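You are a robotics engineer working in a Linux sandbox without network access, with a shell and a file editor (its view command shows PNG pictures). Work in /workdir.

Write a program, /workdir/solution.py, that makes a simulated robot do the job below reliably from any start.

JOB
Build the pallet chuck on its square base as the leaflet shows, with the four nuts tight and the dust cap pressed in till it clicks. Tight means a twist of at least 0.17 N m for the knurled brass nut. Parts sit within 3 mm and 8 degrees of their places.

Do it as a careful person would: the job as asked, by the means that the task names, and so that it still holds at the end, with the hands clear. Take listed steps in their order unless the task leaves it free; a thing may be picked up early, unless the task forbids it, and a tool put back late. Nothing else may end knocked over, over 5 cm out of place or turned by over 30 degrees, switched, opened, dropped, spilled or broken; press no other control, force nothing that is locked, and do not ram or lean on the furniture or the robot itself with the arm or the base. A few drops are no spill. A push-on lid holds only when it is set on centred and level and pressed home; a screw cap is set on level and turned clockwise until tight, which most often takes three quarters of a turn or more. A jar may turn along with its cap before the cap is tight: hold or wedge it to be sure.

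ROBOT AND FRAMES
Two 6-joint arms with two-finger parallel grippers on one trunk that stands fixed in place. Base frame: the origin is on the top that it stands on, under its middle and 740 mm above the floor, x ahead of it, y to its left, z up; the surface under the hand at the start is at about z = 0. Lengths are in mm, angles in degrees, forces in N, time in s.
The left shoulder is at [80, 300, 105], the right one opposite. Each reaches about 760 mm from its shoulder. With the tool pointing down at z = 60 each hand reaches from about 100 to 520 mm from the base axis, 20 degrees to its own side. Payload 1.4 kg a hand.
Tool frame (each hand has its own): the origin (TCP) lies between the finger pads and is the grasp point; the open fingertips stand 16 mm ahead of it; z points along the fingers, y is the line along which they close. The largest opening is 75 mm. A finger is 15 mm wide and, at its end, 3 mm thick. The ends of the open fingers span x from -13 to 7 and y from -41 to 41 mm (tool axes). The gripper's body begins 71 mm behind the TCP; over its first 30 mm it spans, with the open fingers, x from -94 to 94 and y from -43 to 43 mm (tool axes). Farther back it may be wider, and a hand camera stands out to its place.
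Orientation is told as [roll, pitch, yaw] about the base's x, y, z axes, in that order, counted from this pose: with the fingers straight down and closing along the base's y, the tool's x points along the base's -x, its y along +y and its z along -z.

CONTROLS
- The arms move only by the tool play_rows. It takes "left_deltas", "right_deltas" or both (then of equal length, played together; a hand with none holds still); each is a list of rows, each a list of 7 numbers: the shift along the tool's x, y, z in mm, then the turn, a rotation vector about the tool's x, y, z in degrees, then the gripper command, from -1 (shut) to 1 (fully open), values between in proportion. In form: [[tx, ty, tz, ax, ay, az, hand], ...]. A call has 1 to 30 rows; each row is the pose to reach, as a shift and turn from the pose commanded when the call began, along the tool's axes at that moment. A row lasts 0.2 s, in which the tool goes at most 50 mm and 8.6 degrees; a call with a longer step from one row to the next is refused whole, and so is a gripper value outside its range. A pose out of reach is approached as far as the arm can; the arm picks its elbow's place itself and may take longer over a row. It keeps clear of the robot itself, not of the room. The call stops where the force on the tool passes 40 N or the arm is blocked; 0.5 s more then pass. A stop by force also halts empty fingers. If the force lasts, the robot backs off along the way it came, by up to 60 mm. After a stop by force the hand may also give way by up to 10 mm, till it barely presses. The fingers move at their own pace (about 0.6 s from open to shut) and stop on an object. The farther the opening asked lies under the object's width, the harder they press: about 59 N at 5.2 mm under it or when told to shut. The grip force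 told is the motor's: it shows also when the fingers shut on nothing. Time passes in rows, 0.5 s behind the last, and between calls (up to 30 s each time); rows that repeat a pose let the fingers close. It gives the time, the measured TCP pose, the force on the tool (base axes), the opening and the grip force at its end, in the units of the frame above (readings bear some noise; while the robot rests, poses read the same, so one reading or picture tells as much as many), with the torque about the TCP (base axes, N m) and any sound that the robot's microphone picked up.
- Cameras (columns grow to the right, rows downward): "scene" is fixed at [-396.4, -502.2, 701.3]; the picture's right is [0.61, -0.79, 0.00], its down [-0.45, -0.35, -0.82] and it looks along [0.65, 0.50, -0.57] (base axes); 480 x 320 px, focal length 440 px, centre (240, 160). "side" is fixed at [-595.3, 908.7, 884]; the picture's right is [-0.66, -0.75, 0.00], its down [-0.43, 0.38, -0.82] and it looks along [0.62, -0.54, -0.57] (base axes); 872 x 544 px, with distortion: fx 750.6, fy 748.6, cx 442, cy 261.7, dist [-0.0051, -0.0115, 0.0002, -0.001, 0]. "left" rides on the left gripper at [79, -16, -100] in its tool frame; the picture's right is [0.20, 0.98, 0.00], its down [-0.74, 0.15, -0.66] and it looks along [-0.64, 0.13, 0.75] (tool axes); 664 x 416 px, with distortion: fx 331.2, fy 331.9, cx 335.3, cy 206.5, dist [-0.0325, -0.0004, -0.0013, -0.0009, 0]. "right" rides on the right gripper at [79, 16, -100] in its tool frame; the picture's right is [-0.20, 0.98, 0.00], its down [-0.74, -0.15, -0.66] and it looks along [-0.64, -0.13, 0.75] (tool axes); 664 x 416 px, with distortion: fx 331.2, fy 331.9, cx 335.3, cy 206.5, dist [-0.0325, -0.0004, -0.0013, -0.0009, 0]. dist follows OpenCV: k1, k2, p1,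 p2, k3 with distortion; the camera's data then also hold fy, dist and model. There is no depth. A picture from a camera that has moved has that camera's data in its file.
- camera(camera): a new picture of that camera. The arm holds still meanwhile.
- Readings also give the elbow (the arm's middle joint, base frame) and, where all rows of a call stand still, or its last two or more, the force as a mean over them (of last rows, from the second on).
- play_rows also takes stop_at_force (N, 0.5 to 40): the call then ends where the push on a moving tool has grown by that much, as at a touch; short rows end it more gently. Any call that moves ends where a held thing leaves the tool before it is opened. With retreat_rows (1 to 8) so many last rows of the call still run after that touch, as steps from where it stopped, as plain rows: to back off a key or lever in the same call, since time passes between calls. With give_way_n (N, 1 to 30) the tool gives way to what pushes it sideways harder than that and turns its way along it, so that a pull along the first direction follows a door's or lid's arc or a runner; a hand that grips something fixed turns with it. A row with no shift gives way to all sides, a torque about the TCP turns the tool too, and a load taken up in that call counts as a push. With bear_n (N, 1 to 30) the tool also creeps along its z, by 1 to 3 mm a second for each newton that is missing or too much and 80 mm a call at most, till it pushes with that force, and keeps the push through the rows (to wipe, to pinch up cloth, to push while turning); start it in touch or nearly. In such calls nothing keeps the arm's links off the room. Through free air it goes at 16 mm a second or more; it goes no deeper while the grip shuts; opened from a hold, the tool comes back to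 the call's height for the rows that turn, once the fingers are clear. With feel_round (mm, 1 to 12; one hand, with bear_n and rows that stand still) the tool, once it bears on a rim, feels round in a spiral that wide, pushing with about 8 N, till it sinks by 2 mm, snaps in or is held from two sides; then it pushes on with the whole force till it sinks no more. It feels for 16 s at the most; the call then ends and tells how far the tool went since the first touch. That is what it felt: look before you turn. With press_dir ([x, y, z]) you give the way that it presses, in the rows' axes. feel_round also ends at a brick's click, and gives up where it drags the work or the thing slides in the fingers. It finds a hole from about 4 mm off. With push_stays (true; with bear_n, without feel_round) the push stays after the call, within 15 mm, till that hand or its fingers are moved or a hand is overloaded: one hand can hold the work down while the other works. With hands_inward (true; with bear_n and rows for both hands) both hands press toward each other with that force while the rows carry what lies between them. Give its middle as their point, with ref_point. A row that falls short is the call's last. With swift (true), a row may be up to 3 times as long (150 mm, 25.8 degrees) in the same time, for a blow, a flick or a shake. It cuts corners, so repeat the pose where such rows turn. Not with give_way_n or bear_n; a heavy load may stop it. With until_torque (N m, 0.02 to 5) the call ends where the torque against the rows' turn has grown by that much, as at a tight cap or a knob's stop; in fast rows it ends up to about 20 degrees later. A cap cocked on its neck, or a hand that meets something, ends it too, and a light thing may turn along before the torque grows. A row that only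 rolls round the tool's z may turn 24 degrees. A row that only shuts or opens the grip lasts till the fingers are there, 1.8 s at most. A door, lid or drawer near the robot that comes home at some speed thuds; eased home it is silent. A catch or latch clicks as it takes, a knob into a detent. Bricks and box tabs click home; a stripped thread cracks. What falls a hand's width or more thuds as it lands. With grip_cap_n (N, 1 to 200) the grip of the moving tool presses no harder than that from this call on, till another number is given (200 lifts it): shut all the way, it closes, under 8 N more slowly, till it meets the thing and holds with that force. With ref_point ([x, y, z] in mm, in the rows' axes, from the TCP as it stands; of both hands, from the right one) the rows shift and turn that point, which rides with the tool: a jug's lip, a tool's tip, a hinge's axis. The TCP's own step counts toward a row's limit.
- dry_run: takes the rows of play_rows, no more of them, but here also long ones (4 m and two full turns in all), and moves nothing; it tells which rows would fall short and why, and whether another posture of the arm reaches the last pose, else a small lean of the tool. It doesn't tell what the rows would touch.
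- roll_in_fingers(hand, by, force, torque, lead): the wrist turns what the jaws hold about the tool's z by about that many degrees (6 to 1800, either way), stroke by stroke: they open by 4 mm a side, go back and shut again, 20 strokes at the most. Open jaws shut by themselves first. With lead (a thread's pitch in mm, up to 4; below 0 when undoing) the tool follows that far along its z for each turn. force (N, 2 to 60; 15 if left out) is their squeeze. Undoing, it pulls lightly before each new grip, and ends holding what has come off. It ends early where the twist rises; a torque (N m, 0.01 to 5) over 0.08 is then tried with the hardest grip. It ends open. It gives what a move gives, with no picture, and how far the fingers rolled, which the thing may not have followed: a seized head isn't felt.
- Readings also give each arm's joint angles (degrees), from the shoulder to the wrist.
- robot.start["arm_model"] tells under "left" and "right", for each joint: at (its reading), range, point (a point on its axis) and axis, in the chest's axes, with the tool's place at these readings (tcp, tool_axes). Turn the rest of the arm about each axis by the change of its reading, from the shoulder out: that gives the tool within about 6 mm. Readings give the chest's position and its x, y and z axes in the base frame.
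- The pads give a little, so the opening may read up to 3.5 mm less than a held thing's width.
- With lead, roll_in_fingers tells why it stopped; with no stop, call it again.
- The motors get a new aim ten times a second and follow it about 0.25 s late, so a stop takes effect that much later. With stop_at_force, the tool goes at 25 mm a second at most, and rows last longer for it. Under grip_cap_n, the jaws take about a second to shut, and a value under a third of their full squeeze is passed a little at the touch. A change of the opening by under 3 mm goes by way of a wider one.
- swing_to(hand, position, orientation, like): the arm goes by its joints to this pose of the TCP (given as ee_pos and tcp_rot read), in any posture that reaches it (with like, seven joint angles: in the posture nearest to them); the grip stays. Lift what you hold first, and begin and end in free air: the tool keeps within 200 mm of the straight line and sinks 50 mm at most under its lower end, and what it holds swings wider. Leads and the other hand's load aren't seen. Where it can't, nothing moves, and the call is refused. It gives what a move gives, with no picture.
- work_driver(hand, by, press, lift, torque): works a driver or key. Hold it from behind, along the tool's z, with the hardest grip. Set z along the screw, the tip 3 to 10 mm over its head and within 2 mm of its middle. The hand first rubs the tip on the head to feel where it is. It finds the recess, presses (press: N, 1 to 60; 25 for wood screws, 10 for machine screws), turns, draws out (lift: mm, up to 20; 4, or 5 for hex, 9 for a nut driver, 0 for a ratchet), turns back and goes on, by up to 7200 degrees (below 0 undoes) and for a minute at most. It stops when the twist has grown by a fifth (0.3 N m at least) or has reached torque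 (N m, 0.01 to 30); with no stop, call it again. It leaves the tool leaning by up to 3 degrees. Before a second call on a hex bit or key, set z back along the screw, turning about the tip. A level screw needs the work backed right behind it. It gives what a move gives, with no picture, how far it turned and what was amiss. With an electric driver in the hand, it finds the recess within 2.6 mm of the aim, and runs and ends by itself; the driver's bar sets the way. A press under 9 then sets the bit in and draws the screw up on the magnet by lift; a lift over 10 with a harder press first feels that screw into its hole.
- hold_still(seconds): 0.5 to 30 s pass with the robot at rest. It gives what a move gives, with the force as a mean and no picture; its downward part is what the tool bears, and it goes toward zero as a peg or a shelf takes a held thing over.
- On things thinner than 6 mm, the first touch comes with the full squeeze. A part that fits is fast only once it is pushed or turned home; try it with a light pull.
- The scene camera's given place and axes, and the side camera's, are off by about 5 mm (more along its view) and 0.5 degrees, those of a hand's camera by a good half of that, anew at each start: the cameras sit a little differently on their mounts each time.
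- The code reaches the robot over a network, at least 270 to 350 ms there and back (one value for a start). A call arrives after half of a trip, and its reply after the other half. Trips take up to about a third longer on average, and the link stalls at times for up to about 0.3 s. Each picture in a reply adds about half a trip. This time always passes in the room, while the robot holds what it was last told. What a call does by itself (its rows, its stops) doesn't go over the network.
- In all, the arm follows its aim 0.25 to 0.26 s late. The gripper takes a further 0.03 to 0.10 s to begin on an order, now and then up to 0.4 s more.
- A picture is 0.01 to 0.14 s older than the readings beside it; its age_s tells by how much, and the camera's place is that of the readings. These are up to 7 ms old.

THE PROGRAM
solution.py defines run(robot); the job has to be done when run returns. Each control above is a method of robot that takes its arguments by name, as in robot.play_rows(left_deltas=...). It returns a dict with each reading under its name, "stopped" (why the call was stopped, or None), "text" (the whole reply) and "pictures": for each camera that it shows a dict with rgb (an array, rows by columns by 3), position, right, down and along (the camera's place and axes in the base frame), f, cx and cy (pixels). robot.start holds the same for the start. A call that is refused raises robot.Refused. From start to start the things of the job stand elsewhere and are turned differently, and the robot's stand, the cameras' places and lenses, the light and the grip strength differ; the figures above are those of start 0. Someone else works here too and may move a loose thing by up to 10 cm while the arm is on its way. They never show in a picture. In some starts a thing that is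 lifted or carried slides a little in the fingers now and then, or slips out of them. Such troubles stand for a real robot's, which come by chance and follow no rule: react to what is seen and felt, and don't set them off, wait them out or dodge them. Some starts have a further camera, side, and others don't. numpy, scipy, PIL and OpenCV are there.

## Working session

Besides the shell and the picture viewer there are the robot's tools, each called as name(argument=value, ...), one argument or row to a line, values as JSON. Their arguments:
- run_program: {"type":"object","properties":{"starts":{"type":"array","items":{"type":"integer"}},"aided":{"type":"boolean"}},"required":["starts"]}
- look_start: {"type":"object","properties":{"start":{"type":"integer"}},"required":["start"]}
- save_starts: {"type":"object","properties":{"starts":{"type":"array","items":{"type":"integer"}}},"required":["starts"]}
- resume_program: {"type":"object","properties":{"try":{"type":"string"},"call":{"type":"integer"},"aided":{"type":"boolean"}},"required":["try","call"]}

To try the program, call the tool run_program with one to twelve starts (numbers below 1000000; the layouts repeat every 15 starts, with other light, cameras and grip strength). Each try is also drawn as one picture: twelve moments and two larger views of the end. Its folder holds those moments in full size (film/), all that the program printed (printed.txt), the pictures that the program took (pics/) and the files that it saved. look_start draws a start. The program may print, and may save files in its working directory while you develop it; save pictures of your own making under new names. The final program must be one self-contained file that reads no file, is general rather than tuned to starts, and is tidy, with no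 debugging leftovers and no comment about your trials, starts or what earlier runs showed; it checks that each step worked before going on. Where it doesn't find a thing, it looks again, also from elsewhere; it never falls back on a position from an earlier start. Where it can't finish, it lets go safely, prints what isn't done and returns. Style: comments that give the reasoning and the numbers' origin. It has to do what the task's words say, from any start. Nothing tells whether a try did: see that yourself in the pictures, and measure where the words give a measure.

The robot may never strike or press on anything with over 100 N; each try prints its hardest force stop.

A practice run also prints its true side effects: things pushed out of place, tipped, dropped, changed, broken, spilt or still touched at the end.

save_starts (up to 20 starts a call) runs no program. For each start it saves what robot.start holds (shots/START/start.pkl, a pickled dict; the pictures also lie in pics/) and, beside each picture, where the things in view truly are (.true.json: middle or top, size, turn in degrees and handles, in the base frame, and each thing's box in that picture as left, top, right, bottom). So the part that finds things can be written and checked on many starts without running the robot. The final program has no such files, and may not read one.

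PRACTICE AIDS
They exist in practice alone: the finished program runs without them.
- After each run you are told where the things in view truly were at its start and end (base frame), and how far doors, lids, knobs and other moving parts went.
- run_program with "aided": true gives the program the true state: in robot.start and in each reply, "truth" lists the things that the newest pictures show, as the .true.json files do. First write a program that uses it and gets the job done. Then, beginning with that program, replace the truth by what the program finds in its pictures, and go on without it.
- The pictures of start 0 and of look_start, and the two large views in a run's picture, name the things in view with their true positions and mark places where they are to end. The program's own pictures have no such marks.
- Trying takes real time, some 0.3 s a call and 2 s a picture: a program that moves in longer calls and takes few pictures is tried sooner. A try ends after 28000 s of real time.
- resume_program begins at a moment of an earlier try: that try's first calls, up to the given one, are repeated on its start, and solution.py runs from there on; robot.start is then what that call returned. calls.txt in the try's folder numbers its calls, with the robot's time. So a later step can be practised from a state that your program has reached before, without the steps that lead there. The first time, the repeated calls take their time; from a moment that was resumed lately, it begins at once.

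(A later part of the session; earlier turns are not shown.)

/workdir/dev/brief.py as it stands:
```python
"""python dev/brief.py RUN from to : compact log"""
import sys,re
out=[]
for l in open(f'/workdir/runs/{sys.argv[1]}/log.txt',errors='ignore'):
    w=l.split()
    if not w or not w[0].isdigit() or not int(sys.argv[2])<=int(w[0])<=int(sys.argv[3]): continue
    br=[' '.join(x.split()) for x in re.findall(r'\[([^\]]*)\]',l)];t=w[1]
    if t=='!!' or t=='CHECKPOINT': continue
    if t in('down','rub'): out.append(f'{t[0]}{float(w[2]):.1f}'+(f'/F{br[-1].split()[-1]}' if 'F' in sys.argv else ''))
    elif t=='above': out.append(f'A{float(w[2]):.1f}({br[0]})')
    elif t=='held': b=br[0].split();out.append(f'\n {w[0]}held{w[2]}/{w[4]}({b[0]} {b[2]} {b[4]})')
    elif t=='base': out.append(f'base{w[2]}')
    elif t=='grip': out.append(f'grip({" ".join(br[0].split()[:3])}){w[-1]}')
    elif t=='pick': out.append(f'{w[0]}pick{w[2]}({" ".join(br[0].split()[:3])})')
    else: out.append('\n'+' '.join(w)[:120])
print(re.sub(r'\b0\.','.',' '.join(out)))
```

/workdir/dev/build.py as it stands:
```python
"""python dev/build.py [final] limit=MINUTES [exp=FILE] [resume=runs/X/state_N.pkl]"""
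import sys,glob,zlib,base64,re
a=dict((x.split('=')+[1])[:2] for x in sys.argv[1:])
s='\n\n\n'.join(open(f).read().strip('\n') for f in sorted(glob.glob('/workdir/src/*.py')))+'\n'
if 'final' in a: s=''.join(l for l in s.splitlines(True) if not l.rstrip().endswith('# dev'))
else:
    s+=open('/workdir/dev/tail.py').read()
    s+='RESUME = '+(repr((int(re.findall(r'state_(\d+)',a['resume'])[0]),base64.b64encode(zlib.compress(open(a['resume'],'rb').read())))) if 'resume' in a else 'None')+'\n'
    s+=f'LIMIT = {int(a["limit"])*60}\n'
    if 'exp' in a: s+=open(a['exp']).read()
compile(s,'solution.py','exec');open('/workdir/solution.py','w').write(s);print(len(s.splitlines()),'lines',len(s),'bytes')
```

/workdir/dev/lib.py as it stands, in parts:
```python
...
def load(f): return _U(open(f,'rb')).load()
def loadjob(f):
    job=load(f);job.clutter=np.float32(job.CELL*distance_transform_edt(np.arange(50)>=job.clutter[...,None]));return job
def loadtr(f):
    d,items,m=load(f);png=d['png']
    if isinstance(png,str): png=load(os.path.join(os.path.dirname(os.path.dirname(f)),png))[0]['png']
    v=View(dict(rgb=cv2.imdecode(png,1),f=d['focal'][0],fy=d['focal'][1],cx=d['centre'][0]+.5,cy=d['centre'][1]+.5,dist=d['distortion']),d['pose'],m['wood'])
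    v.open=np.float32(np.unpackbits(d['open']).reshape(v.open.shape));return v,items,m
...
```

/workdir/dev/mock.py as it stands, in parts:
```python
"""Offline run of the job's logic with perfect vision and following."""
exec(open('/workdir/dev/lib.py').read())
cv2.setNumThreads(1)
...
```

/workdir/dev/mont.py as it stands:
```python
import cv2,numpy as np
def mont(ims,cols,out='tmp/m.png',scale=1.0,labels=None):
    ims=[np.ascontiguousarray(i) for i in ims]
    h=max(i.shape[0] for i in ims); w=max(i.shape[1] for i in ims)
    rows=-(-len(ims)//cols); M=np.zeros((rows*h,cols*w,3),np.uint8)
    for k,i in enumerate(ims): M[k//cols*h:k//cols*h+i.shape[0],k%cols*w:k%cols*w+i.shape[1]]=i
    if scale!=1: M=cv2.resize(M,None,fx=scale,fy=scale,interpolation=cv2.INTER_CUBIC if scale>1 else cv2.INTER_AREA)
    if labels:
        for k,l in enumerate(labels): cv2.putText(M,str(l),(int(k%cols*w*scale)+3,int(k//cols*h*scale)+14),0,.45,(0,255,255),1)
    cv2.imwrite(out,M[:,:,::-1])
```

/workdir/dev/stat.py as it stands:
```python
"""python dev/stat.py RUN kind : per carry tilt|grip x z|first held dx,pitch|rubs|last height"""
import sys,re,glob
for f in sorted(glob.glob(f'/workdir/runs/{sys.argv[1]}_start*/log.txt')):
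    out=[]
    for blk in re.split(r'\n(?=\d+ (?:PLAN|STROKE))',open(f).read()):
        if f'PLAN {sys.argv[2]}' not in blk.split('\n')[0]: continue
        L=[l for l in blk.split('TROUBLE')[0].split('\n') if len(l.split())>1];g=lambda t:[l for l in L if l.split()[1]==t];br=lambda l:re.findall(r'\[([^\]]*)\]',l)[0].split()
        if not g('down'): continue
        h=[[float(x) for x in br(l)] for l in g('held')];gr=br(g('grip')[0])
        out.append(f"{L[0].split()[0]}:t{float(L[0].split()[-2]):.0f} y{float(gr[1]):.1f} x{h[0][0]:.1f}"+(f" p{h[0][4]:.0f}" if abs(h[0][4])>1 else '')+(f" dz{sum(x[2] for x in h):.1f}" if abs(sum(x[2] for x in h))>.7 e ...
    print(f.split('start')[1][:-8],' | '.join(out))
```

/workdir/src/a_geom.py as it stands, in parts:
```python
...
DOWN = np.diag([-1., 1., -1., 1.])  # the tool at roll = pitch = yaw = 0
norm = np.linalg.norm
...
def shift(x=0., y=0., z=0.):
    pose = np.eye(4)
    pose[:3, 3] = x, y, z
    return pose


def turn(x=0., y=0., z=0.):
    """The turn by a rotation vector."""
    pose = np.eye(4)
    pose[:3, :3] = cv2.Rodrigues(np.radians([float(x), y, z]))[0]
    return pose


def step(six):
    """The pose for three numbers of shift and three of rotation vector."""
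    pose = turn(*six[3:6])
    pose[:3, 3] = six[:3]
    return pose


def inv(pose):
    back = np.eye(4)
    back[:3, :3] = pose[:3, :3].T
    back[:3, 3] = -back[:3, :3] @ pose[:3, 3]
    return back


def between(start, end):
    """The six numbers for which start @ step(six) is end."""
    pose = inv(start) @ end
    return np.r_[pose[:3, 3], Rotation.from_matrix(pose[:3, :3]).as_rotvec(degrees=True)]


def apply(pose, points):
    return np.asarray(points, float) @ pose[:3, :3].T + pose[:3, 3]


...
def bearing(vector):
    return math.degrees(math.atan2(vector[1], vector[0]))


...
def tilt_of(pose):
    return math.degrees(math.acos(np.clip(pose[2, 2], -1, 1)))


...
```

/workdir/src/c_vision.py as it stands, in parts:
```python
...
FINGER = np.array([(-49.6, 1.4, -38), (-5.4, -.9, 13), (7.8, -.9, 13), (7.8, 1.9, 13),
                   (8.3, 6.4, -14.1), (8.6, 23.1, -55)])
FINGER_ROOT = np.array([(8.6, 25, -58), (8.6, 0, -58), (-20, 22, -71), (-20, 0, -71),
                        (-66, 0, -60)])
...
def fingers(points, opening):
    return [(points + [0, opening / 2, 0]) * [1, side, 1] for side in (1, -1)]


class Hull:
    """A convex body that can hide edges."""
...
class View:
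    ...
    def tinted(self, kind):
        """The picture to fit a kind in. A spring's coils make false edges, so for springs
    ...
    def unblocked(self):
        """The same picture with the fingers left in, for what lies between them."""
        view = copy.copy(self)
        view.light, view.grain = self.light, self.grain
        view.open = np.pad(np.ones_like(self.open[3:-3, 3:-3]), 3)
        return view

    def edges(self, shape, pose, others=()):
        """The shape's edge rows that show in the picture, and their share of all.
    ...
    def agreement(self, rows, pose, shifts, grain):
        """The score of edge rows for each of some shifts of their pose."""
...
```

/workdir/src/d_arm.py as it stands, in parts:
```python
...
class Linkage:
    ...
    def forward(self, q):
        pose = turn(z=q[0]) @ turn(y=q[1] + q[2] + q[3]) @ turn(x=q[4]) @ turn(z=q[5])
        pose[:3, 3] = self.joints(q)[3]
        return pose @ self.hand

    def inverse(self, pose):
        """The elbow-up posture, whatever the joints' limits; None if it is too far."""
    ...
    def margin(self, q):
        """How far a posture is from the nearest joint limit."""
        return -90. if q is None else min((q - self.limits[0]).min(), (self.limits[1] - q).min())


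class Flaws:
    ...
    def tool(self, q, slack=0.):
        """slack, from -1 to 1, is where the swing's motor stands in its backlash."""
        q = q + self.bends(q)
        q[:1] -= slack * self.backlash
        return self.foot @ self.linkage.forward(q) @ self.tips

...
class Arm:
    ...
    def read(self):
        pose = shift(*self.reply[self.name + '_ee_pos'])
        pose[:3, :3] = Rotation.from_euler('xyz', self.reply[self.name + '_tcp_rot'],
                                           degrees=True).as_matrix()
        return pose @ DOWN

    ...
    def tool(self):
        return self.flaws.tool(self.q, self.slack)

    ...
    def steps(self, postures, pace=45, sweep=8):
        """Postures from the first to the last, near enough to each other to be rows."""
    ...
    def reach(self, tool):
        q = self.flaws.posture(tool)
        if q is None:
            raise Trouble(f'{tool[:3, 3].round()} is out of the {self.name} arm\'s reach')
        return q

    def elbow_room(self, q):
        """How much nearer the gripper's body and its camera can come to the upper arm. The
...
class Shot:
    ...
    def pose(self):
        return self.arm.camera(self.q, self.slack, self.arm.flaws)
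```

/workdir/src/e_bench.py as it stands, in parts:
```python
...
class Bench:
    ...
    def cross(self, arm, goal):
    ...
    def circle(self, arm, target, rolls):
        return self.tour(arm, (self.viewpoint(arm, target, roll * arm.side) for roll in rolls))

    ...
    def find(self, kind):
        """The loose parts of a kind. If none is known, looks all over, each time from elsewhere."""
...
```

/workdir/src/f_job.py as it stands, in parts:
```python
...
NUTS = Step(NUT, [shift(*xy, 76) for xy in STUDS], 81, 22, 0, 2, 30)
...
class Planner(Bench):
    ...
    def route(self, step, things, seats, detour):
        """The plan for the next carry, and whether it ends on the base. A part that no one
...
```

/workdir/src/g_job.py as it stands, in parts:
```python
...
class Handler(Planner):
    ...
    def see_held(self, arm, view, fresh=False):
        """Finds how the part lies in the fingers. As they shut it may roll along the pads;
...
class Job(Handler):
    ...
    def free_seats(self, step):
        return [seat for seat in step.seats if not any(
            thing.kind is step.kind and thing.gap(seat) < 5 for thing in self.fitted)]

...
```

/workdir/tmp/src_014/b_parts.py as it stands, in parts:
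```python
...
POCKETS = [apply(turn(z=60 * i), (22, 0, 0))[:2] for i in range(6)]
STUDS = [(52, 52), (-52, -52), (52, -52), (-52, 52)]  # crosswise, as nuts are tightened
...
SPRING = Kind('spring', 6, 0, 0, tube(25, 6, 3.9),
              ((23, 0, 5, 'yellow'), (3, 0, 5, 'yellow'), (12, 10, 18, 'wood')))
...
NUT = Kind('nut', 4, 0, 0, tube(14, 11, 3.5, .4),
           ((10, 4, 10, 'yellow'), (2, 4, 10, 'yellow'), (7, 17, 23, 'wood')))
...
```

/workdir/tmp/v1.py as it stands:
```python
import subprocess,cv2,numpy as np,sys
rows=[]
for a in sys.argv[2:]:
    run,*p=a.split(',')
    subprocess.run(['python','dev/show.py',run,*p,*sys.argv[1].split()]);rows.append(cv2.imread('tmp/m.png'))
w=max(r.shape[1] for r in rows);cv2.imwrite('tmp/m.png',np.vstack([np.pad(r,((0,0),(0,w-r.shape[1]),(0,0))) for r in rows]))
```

View /workdir/tmp/m.png

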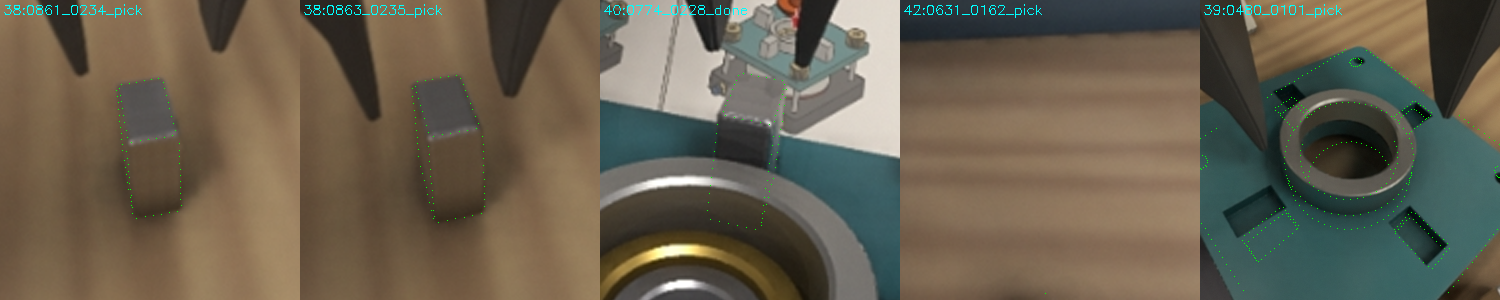

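```bash
cd /workdir && sed -n '629,633p' runs/017_start42/texts.txt | cut -c1-100; sed -n '629,633p' runs/017_start42/calls.txt;  python - <<'E'
exec(open('dev/lib.py').read())
v,items,m=loadtr(glob.glob('runs/017_start42/tr/0631*')[0]);print(m['tool'][:3,3],tilt_of(m['tool']),items[0][1][:3,3])
j=loadjob('runs/017_start42/state_629.pkl');a=j.arms[1];print(a.q,a.aim,a.in_step)
plan,_=j.route(NUTS,j.find(NUT),j.free_seats(NUTS),True)
def play(p,*x):
    for q in a.steps([a.aim]+p)[-9:]: print(q.round(),a.flaws.tool(q)[:3,3].round())
a.play=play;j.cross(a,a.reach(shift(z=28)@plan.thing.pose@plan.take))
E
cat tmp/x6.py | head -40
```

```text
629 camera {'camera': 'right'} ['taken']
630 play_rows {'grip_cap_n': 200, 'swift': False} ["right joints allow a turn about the tool's z of:
631 camera {'camera': 'right'} ['taken']
632 play_rows {'grip_cap_n': 200, 'swift': False} ["right joints allow a turn about the tool's z of:
633 play_rows {'grip_cap_n': 200, 'swift': False} ["right joints allow a turn about the tool's z of:
629 1059.8 s camera
630 1065.0 s play_rows
631 1065.3 s camera
632 1069.0 s play_rows
633 1071.9 s play_rows
[ 532.55 -161.55  114.87] 158.52677068413124 [ 507.6  -175.21    0.  ]
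[ 73.91  31.6  -25.84  -8.79   0.78 -12.2 ] [ 73.66  31.71 -25.83  -8.62   0.84 -12.15] True
PLAN nut 2.3434739995079195 2.3434739995079195 True right [ 507.6  -175.21] 8.0 22
[ 31.  41. -46.  -7.   1.  -4.] [435. -70. 144.]
[ 26.  42. -49.  -8.   1.  -3.] [ 461. -102.  144.]
[ 21.  43. -51.  -8.   1.  -2.] [ 485. -138.  143.]
[ 15.  45. -53.  -8.   1.  -1.] [ 505. -176.  143.]
[ 15.  45. -53.  -8.   1.  -1.] [ 505. -176.  143.]
[ 15.  52. -58.  -4.   1.  -1.] [ 505. -176.  108.]
[ 15.  48. -42. -16.   1.  -1.] [ 505. -176.   73.]
[ 15.  47. -35. -22.   1.  -1.] [ 505. -176.   47.]
[ 15.  47. -35. -22.   1.  -1.] [ 505. -176.   47.]
def experiment(job):
    rng = np.random.default_rng(int(abs(job.arms[0].q[1]) * 1e6) % 100000); out = []
    for _ in range(6000):
        if len(out) >= 450: break
        arm = job.arms[rng.integers(2)]
        swing, r, z, roll = rng.uniform(-120, 120), rng.uniform(70, 300), rng.choice([18, 28, 45, 70, 100, 140]), rng.uniform(-118, 118)
        tilt = rng.choice([0, 0, 8, 16, 24, 32, 38, -15, -30])
        T = shift(*arm.linkage.foot) @ turn(z=swing) @ shift(r, 0, z) @ turn(z=roll) @ turn(y=-tilt) @ DOWN
        q = arm.linkage.inverse(T)
        if arm.linkage.margin(q) < 2: continue
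        mid = arm.q.copy(); mid[0], mid[5] = q[0], q[5]
        mid = arm.linkage.inverse(shift(*arm.linkage.foot) @ turn(z=q[0]) @ shift(240, 0, 150) @ DOWN); mid[5] = q[5]
        way = list(np.linspace(arm.q, mid, 3))[1:] + [q]
        rows = [[*map(float, between(arm.linkage.forward(arm.aim), arm.linkage.forward(p))), 1.] for p in way]
        try: rep = arm.robot.dry_run(**{arm.name + '_deltas': rows})
        except arm.robot.Refused: continue
        out.append((arm.name, q, rep['text']))
        if len(out) % 50 == 0: pickle.dump(out, open('dry.pkl', 'wb'))
```

```bash
cd /workdir && python dev/show.py 017_start42 '0629*done' '0631*pick' '0640*pick' s=.7 n=3 raw=1; sed -n '630p' runs/017_start42/texts.txt
```

```text
3
630 play_rows {'grip_cap_n': 200, 'swift': False} ["right joints allow a turn about the tool's z of: [120.0, -120.0]", 'stops so far: 1, the hardest at 40 N']
```

View /workdir/tmp/m.png

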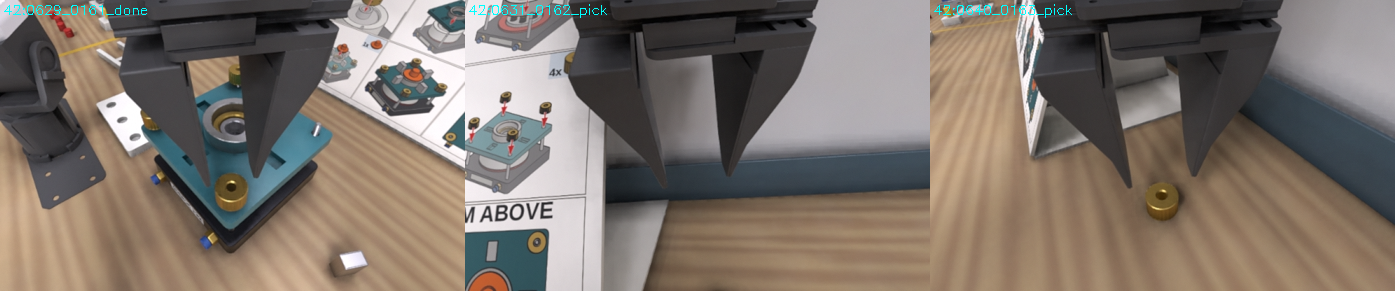

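```bash
cd /workdir && python - <<'E'
exec(open('dev/lib.py').read())
ims=[]
for s in range(35,45):
    b=load(f'runs/017_start{s}/state_54.pkl');h=b.clutter.astype(int)
    im=np.dstack([np.where(h>0,np.clip(70+h*5,0,255),0),b.bare*70,h*0]).astype(np.uint8)
    for t in [b.base]+b.loose:
        p=((t.pose[:3,3]-b.CORNER)/6).astype(int);cv2.circle(im,(int(p[1]),int(p[0])),max(1,int(t.kind.shape.prisms[0].a/6)),(255,255,255),1)
    ims.append(im[::-1,::-1])
mont(ims,5,labels=list(range(35,45)))
E
ls runs/017_start42/pics | head -3; cat runs/017_start42/pics/$(ls runs/017_start42/pics | grep json | head -1) | tr -d ' \n' | cut -c1-500; du -sh runs/017_start42
```

```text
000_left.json
000_left.png
000_right.json
{"position":[318.2,281.1,217.8],"right":[-0.2015,0.9794,0.0053],"down":[0.7619,0.1532,0.6292],"along":[0.6155,0.1309,-0.7772],"f":331.2,"cx":335.3,"cy":206.5,"fy":331.9,"dist":[-0.0325,-0.0004,-0.0013,-0.0009,0],"model":"radial","age_s":0.043}
240M	runs/017_start42
```

View /workdir/tmp/m.png

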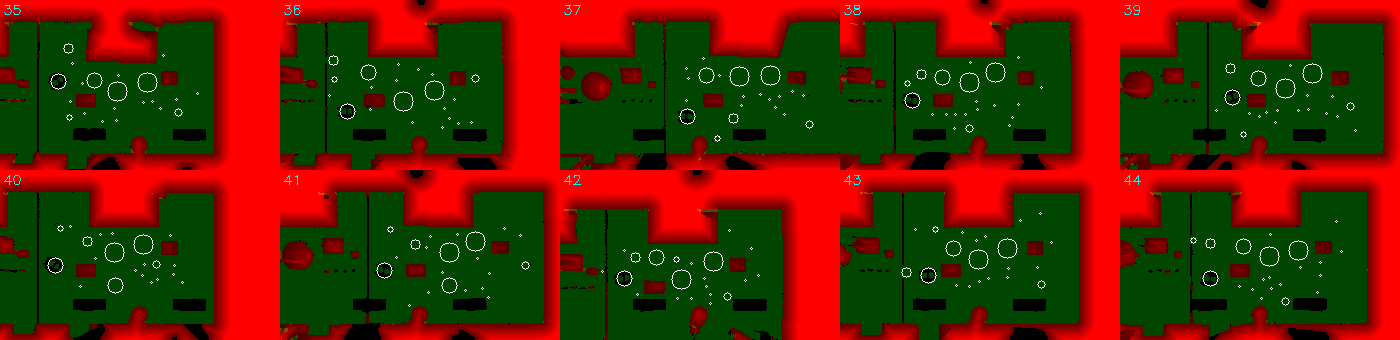

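```bash
cd /workdir && cat > tmp/sp.py <<'E'
exec(open('dev/lib.py').read())
import re
ims=[];LL=[]
for s in range(35,45):
    out=[]
    for blk in re.split(r'\n(?=\d+ PLAN)',open(f'runs/017_start{s}/log.txt').read()):
        if 'PLAN spring' not in blk.split('\n')[0] or ' held ' not in blk: continue
        l=[l for l in blk.split('\n') if l.split()[1]=='held'][0];n=int(l.split()[0]);six=[float(x) for x in re.findall(r'\[([^\]]*)\]',l)[0].split()]
        v,items,m=loadtr(glob.glob(f'runs/017_start{s}/tr/{n:04d}*held*')[0]);shape,T=items[0];pivot=T@inv(step(six))
        others=[(Hull(f),m['tool']) for f in fingers(np.vstack([FINGER,FINGER_ROOT]),m['opening']+3)]
        raw=v.unblocked();ti=raw.tinted(SPRING);xs=np.arange(-2.4,2.5,.2);sh=np.outer(xs,pivot[:3,0]);A=np.arange(-24,25,2);S=[]
        for a in A:
            P=pivot@turn(y=a);rows=raw.edges(shape,P,others)[0];rows[:,6]=1
            S.append([w.agreement(rows,P,sh,cv2.GaussianBlur(w.grain,(0,0),.8)) for w in (raw,ti)])
        S=np.array(S);r=[]
        for X in (S[:,0],S.mean(1)):
            i,j=np.unravel_index((X-.01*xs**2).argmax(),X.shape);r.append(f'{A[i]}/{xs[j]:.1f}/{X[i,j]-X[12].max():.2f}')
        out.append(f"{six[0]}{'F' if 'does not go' in blk else 'r'*min(2,blk.count(' rub '))}: {r[1]}")
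    print(s,' | '.join(out))
E
python tmp/sp.py
```

```text
35 -0.3: 2/-0.2/0.01 | 0.5: 2/0.6/0.01 | -0.2: 2/-0.6/0.01 | -0.2: 2/-0.4/0.02 | -0.2: 2/-0.2/0.01 | -0.0rr: -2/0.0/0.00
36 0.0: 2/-0.2/0.01 | 0.1: -14/-0.4/0.00 | 0.2: -2/0.6/0.02 | -0.5rr: -2/0.6/0.01 | -0.3: 2/-0.6/0.01 | -4.7F: -10/0.0/0.04 | 0.1: 0/0.2/0.00
37 -0.5: 2/-0.4/0.00 | 0.3rr: 0/0.4/0.00 | 0.4: 0/0.4/0.00 | -0.1F: 0/0.2/-0.00 | -0.2r: 0/-0.2/-0.00 | -0.2: 2/-0.4/0.00 | -3.6r: -4/-1.2/0.00
38 0.3: -2/0.6/0.00 | -0.6: 0/-0.6/0.00 | 0.3rr: -2/-0.2/0.02 | -0.8: 0/-0.4/0.00 | 0.2: 4/-0.2/0.01 | -0.7rr: 0/0.0/0.00
39 -0.5r: 2/-0.4/0.02 | -0.6r: 2/-0.6/0.02 | -0.8rr: 2/-0.8/0.01 | -0.7: 0/-0.4/-0.00 | -0.3: 0/0.0/0.00 | -1.7r: 22/-2.0/0.18
40 -0.7rr: 2/-0.6/0.01 | -0.2: 2/-0.6/0.02 | 0.2: 2/-0.2/0.01 | -0.5: 2/-0.6/0.00 | -3.6rr: -12/1.4/0.01 | 0.6: -2/0.8/0.01
41 -0.2: 0/-0.2/0.00 | -0.7: 2/-0.6/0.01 | -1.0: 2/-0.8/0.01 | 0.1: 4/0.0/0.01 | -0.1: 0/0.2/0.00 | -2.4F: -4/-0.2/0.01 | -0.2: 2/-0.2/0.00
42 0.4: 0/0.2/0.00 | 0.1: 0/0.0/0.00 | -1.7F: 0/-0.8/0.00 | 0.3r: -2/0.4/0.00 | -1.4F: 2/-1.0/0.01 | -0.1: -2/0.0/0.00 | 0.1: 2/0.0/0.02 | -0.3: 0/-0.4/0.00
43 -0.1: -2/0.8/0.03 | 0.1: -2/0.4/0.02 | -0.0: 2/-0.2/0.01 | -1.0: 0/-0.4/0.00 | -1.9r: 2/-1.6/0.02 | -0.7: 2/-1.0/0.01
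44 -0.6: 2/-0.6/0.01 | -1.0: 0/-0.4/-0.00 | -0.1: 2/0.0/0.01 | -0.1: 0/-0.2/0.00 | -1.2rr: 0/-1.0/-0.00 | -1.4rr: 2/-1.2/0.01
```

```bash
cd /workdir && cat > tmp/sp2.py <<'E'
exec(open('dev/lib.py').read())
import re
im=np.full((520,520,3),255,np.uint8);P=[]
for s in range(35,45):
    for blk in re.split(r'\n(?=\d+ PLAN)',open(f'runs/017_start{s}/log.txt').read()):
        if 'PLAN spring' not in blk.split('\n')[0] or ' above ' not in blk: continue
        n=int([l for l in blk.split(' above ')[0].split('\n') if ' base ' in l][-1].split()[0]);tilt=float(blk.split('\n')[0].split()[-2])
        d,items,m=load(glob.glob(f'runs/017_start{s}/tr/{n:04d}*base*')[0]);built,B=items[0];H=items[1][1]
        seat=min((apply(B,[*p,0]) for p in POCKETS),key=lambda p:norm(p[:2]-H[:2,3]))
        F=inv(shift(*seat)@turn(z=bearing(m['tool'][:,1])-90))
        z=[float(l.split()[2]) for l in blk.split('TROUBLE')[0].split('\n') if ' rub ' in l];bad=len(z)>1 and 26<z[0]<30.3
        pts=[(apply(F@B,T[:3,3]),6) for sh,T in built if sh is SPRING.shape]+[(apply(F@B,[*p,0]),3) for p in STUDS]
        if bad: print(s,n,tilt,np.round(z[:3],1),[p[:2].round().tolist() for p,r in pts if r==6 or p[0]>0],apply(inv(B),seat)[:2].round())
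        P+=[(bad,p,r) for p,r in pts if tilt<9 or bad]
for bad,p,r in sorted(P,key=first): cv2.circle(im,(int(260-p[1]*3),int(260-p[0]*3)),3 if r==6 else 2,(0,0,255) if bad else (0,160,0),-1)
cv2.imwrite('tmp/m.png',im)
E
python tmp/sp2.py
```

```text
36 241 16.0 [28.6 28.6 28.8] [[-31.0, 31.0], [-37.0, 10.0], [-10.0, 37.0], [-21.0, -6.0], [6.0, 21.0], [21.0, 79.0], [48.0, -21.0]] [ 11. -19.]
40 205 8.0 [29.1 27.2] [[-37.0, -10.0], [-31.0, -31.0], [-10.0, -37.0], [-21.0, 6.0], [48.0, -52.0], [21.0, 48.0]] [ 11. -19.]
41 225 16.0 [27.6 27.4 27.9] [[-31.0, 31.0], [-37.0, 10.0], [-10.0, 37.0], [-21.0, -6.0], [6.0, 21.0], [58.0, 15.0]] [22.  0.]
42 149 0.0 [28.8 28.9 28.8] [[-19.0, 11.0], [-19.0, 33.0], [71.0, 41.0], [19.0, -49.0]] [-11.  19.]
42 252 0.0 [29.8 29.7 30.4] [[-27.0, -27.0], [-21.0, -6.0], [-11.0, -42.0], [68.0, -21.0]] [ 11. -19.]
```

View /workdir/tmp/m.png

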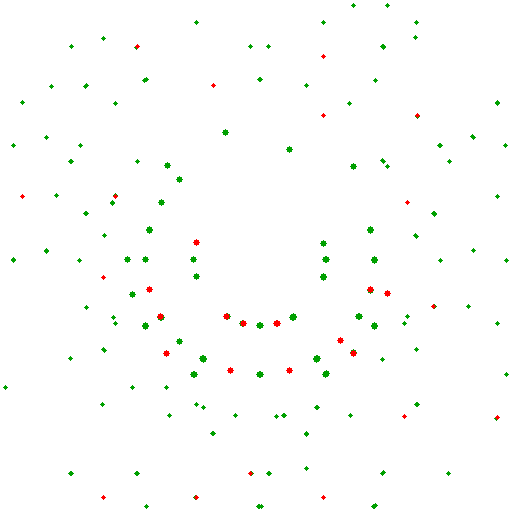

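```bash
cd /workdir
cat > tmp/x7.py <<'E'
def experiment(job):
    rng = np.random.default_rng(int(abs(job.arms[0].q[1]) * 1e6) % 100000); out = []
    for _ in range(60000):
        if len(out) >= 700: break
        arm = job.arms[rng.integers(2)]
        swing, r, z, roll = rng.uniform(-110, 110), rng.choice([77, rng.uniform(65, 130), rng.uniform(65, 260)]), rng.choice([18, 28, 38, 48, 70, 100, 140]), rng.uniform(-150, 150)
        tilt = rng.choice([0, 0, 0, 8, 24, 43, -12, -24, -33, -38])
        T = shift(*arm.linkage.foot) @ turn(z=swing) @ shift(r, 0, z - 16.5) @ turn(z=roll) @ turn(y=-tilt) @ DOWN @ shift(z=-16.5)
        q = arm.linkage.inverse(T)
        if arm.linkage.margin(q) < 2 or not -25 < arm.elbow_room(q) < 45: continue
        mid = arm.linkage.inverse(shift(*arm.linkage.foot) @ turn(z=q[0]) @ shift(240, 0, 150) @ DOWN); mid[5] = q[5]
        way = list(np.linspace(arm.q, mid, 3))[1:] + [q]
        rows = [[*map(float, between(arm.linkage.forward(arm.aim), arm.linkage.forward(p))), 0.] for p in way]
        try: rep = arm.robot.dry_run(**{arm.name + '_deltas': rows})
        except arm.robot.Refused: continue
        out.append((arm.name, q, rep['text'], arm.mount, (swing, r, z, roll, tilt), list(rep)))
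        if len(out) % 50 == 0: pickle.dump(out, open('dry.pkl', 'wb'))
    raise SystemExit
E
python dev/build.py limit=10 exp=tmp/x7.py
```

```text
1810 lines 90935 bytes
```

run_program(
  starts=[36,41,42],
  aided=true,
)

```text
start 36: the program ran to its end; ended at 222 s after 700 calls; force stops 0; side effects: none; picture: runs/018_start36/film.png
truly, at the start (base frame, mm): square chuck base middle [262.0, 91.0, 41.0], turned 10.0 degrees; yellow die spring middle [295.0, 544.0, 13.0], turned -172.0 degrees; yellow die spring middle [388.0, 140.0, 13.0], turned -101.0 degrees; yellow die spring middle [485.0, 127.0, 13.0], turned 132.0 degrees; yellow die spring middle [455.0, 7.0, 13.0], turned 139.0 degrees; yellow die spring middle [347.0, 290.0, 13.0], turned -7.0 degrees; yellow die spring middle [214.0, 299.0, 13.0], turned 121.0 degrees; red seal middle [199.0, 434.0, 14.0], turned -91.0 degrees; chuck barrel middle [438.0, 309.0, 17.0], turned 154.0 degrees; steel piston middle [507.0, 522.0, 13.0], turned -24.0 degrees; brass ball cage middle [396.0, 510.0, 9.0], turned -75.0 degrees; teal chuck cover middle [325.0, -87.0, 13.0], turned -102.0 degrees; steel key block middle [220.0, -147.0, 14.0], turned 74.0 degrees; steel key block middle [424.0, -75.0, 14.0], turned -91.0 degrees; steel key block middle [131.0, -229.0, 14.0], turned 133.0 degrees; steel key block middle [160.0, -176.0, 14.0], turned 34.0 degrees
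truly, at the end (base frame, mm): square chuck base middle [262.0, 91.0, 41.0], turned 10.0 degrees; yellow die spring middle [295.0, 544.0, 13.0], turned -172.0 degrees; yellow die spring middle [388.0, 140.0, 13.0], turned -101.0 degrees; yellow die spring middle [485.0, 127.0, 13.0], turned 132.0 degrees; yellow die spring middle [455.0, 7.0, 13.0], turned 139.0 degrees; yellow die spring middle [347.0, 290.0, 13.0], turned -7.0 degrees; yellow die spring middle [214.0, 299.0, 13.0], turned 121.0 degrees; red seal middle [199.0, 434.0, 14.0], turned -91.0 degrees; chuck barrel middle [438.0, 309.0, 17.0], turned 154.0 degrees; steel piston middle [507.0, 522.0, 13.0], turned -24.0 degrees; brass ball cage middle [396.0, 510.0, 9.0], turned -75.0 degrees; teal chuck cover middle [325.0, -87.0, 13.0], turned -102.0 degrees; steel key block middle [220.0, -147.0, 14.0], turned 74.0 degrees; steel key block middle [424.0, -75.0, 14.0], turned -91.0 degrees; steel key block middle [131.0, -229.0, 14.0], turned 133.0 degrees; steel key block middle [160.0, -176.0, 14.0], turned 34.0 degrees

start 41: the program ran to its end; ended at 214 s after 700 calls; force stops 0; side effects: none; picture: runs/018_start41/film.png
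truly, at the start (base frame, mm): square chuck base middle [372.0, -168.0, 41.0], turned 179.0 degrees; yellow die spring middle [472.0, -62.0, 13.0], turned 14.0 degrees; yellow die spring middle [407.0, -37.0, 13.0], turned 175.0 degrees; yellow die spring middle [132.0, -54.0, 13.0], turned 104.0 degrees; yellow die spring middle [256.0, -135.0, 13.0], turned -116.0 degrees; yellow die spring middle [56.0, 64.0, 13.0], turned 107.0 degrees; red seal middle [266.0, 215.0, 14.0], turned -104.0 degrees; chuck barrel middle [176.0, -180.0, 17.0], turned -6.0 degrees; steel piston middle [424.0, 26.0, 13.0], turned -166.0 degrees; brass ball cage middle [514.0, 175.0, 9.0], turned 122.0 degrees; teal chuck cover middle [441.0, -334.0, 13.0], turned -88.0 degrees; steel key block middle [473.0, -604.0, 14.0], turned -76.0 degrees; steel key block middle [146.0, -275.0, 14.0], turned -99.0 degrees; steel key block middle [159.0, -377.0, 14.0], turned 177.0 degrees; steel key block middle [518.0, -506.0, 14.0], turned -98.0 degrees; knurled brass nut middle [336.0, -346.0, 7.0], turned 62.0 degrees
truly, at the end (base frame, mm): square chuck base middle [372.0, -168.0, 41.0], turned 179.0 degrees; yellow die spring middle [472.0, -62.0, 13.0], turned 14.0 degrees; yellow die spring middle [407.0, -37.0, 13.0], turned 175.0 degrees; yellow die spring middle [132.0, -54.0, 13.0], turned 104.0 degrees; yellow die spring middle [256.0, -135.0, 13.0], turned -116.0 degrees; yellow die spring middle [56.0, 64.0, 13.0], turned 107.0 degrees; red seal middle [266.0, 215.0, 14.0], turned -104.0 degrees; chuck barrel middle [176.0, -180.0, 17.0], turned -6.0 degrees; steel piston middle [424.0, 26.0, 13.0], turned -166.0 degrees; brass ball cage middle [514.0, 175.0, 9.0], turned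 122.0 degrees; teal chuck cover middle [441.0, -334.0, 13.0], turned -88.0 degrees; steel key block middle [473.0, -604.0, 14.0], turned -76.0 degrees; steel key block middle [146.0, -275.0, 14.0], turned -99.0 degrees; steel key block middle [159.0, -377.0, 14.0], turned 177.0 degrees; steel key block middle [518.0, -506.0, 14.0], turned -98.0 degrees; knurled brass nut middle [336.0, -346.0, 7.0], turned 62.0 degrees

start 42: the program ran to its end; ended at 240 s after 700 calls; force stops 0; side effects: none; picture: runs/018_start42/film.png
truly, at the start (base frame, mm): square chuck base middle [204.0, 113.0, 41.0], turned -88.0 degrees; yellow die spring middle [390.0, 454.0, 13.0], turned 144.0 degrees; yellow die spring middle [102.0, 49.0, 13.0], turned 76.0 degrees; yellow die spring middle [311.0, 53.0, 13.0], turned -82.0 degrees; yellow die spring middle [73.0, -62.0, 13.0], turned -57.0 degrees; red seal middle [217.0, 454.0, 14.0], turned -83.0 degrees; chuck barrel middle [348.0, 259.0, 17.0], turned -109.0 degrees; steel piston middle [343.0, 390.0, 13.0], turned -91.0 degrees; brass ball cage middle [332.0, 140.0, 9.0], turned 44.0 degrees; teal chuck cover middle [319.0, -84.0, 13.0], turned -91.0 degrees; steel key block middle [239.0, -352.0, 14.0], turned 147.0 degrees; steel key block middle [218.0, -25.0, 14.0], turned -31.0 degrees; steel key block middle [398.0, -310.0, 14.0], turned -153.0 degrees; knurled brass nut middle [97.0, 137.0, 7.0], turned -21.0 degrees; knurled brass nut middle [170.0, -37.0, 7.0], turned 46.0 degrees; knurled brass nut middle [121.0, -65.0, 7.0], turned -73.0 degrees
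truly, at the end (base frame, mm): square chuck base middle [204.0, 113.0, 41.0], turned -88.0 degrees; yellow die spring middle [390.0, 454.0, 13.0], turned 144.0 degrees; yellow die spring middle [102.0, 49.0, 13.0], turned 76.0 degrees; yellow die spring middle [311.0, 53.0, 13.0], turned -82.0 degrees; yellow die spring middle [73.0, -62.0, 13.0], turned -57.0 degrees; red seal middle [217.0, 454.0, 14.0], turned -83.0 degrees; chuck barrel middle [348.0, 259.0, 17.0], turned -109.0 degrees; steel piston middle [343.0, 390.0, 13.0], turned -91.0 degrees; brass ball cage middle [332.0, 140.0, 9.0], turned 44.0 degrees; teal chuck cover middle [319.0, -84.0, 13.0], turned -91.0 degrees; steel key block middle [239.0, -352.0, 14.0], turned 147.0 degrees; steel key block middle [218.0, -25.0, 14.0], turned -31.0 degrees; steel key block middle [398.0, -310.0, 14.0], turned -153.0 degrees; knurled brass nut middle [97.0, 137.0, 7.0], turned -21.0 degrees; knurled brass nut middle [170.0, -37.0, 7.0], turned 46.0 degrees; knurled brass nut middle [121.0, -65.0, 7.0], turned -73.0 degrees
```

```bash
cd /workdir && wc -l src/*.py
```

```text
  105 src/a_geom.py
  135 src/b_parts.py
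  282 src/c_vision.py
  321 src/d_arm.py
  340 src/e_bench.py
  134 src/f_job.py
  394 src/g_job.py
 1711 total
```

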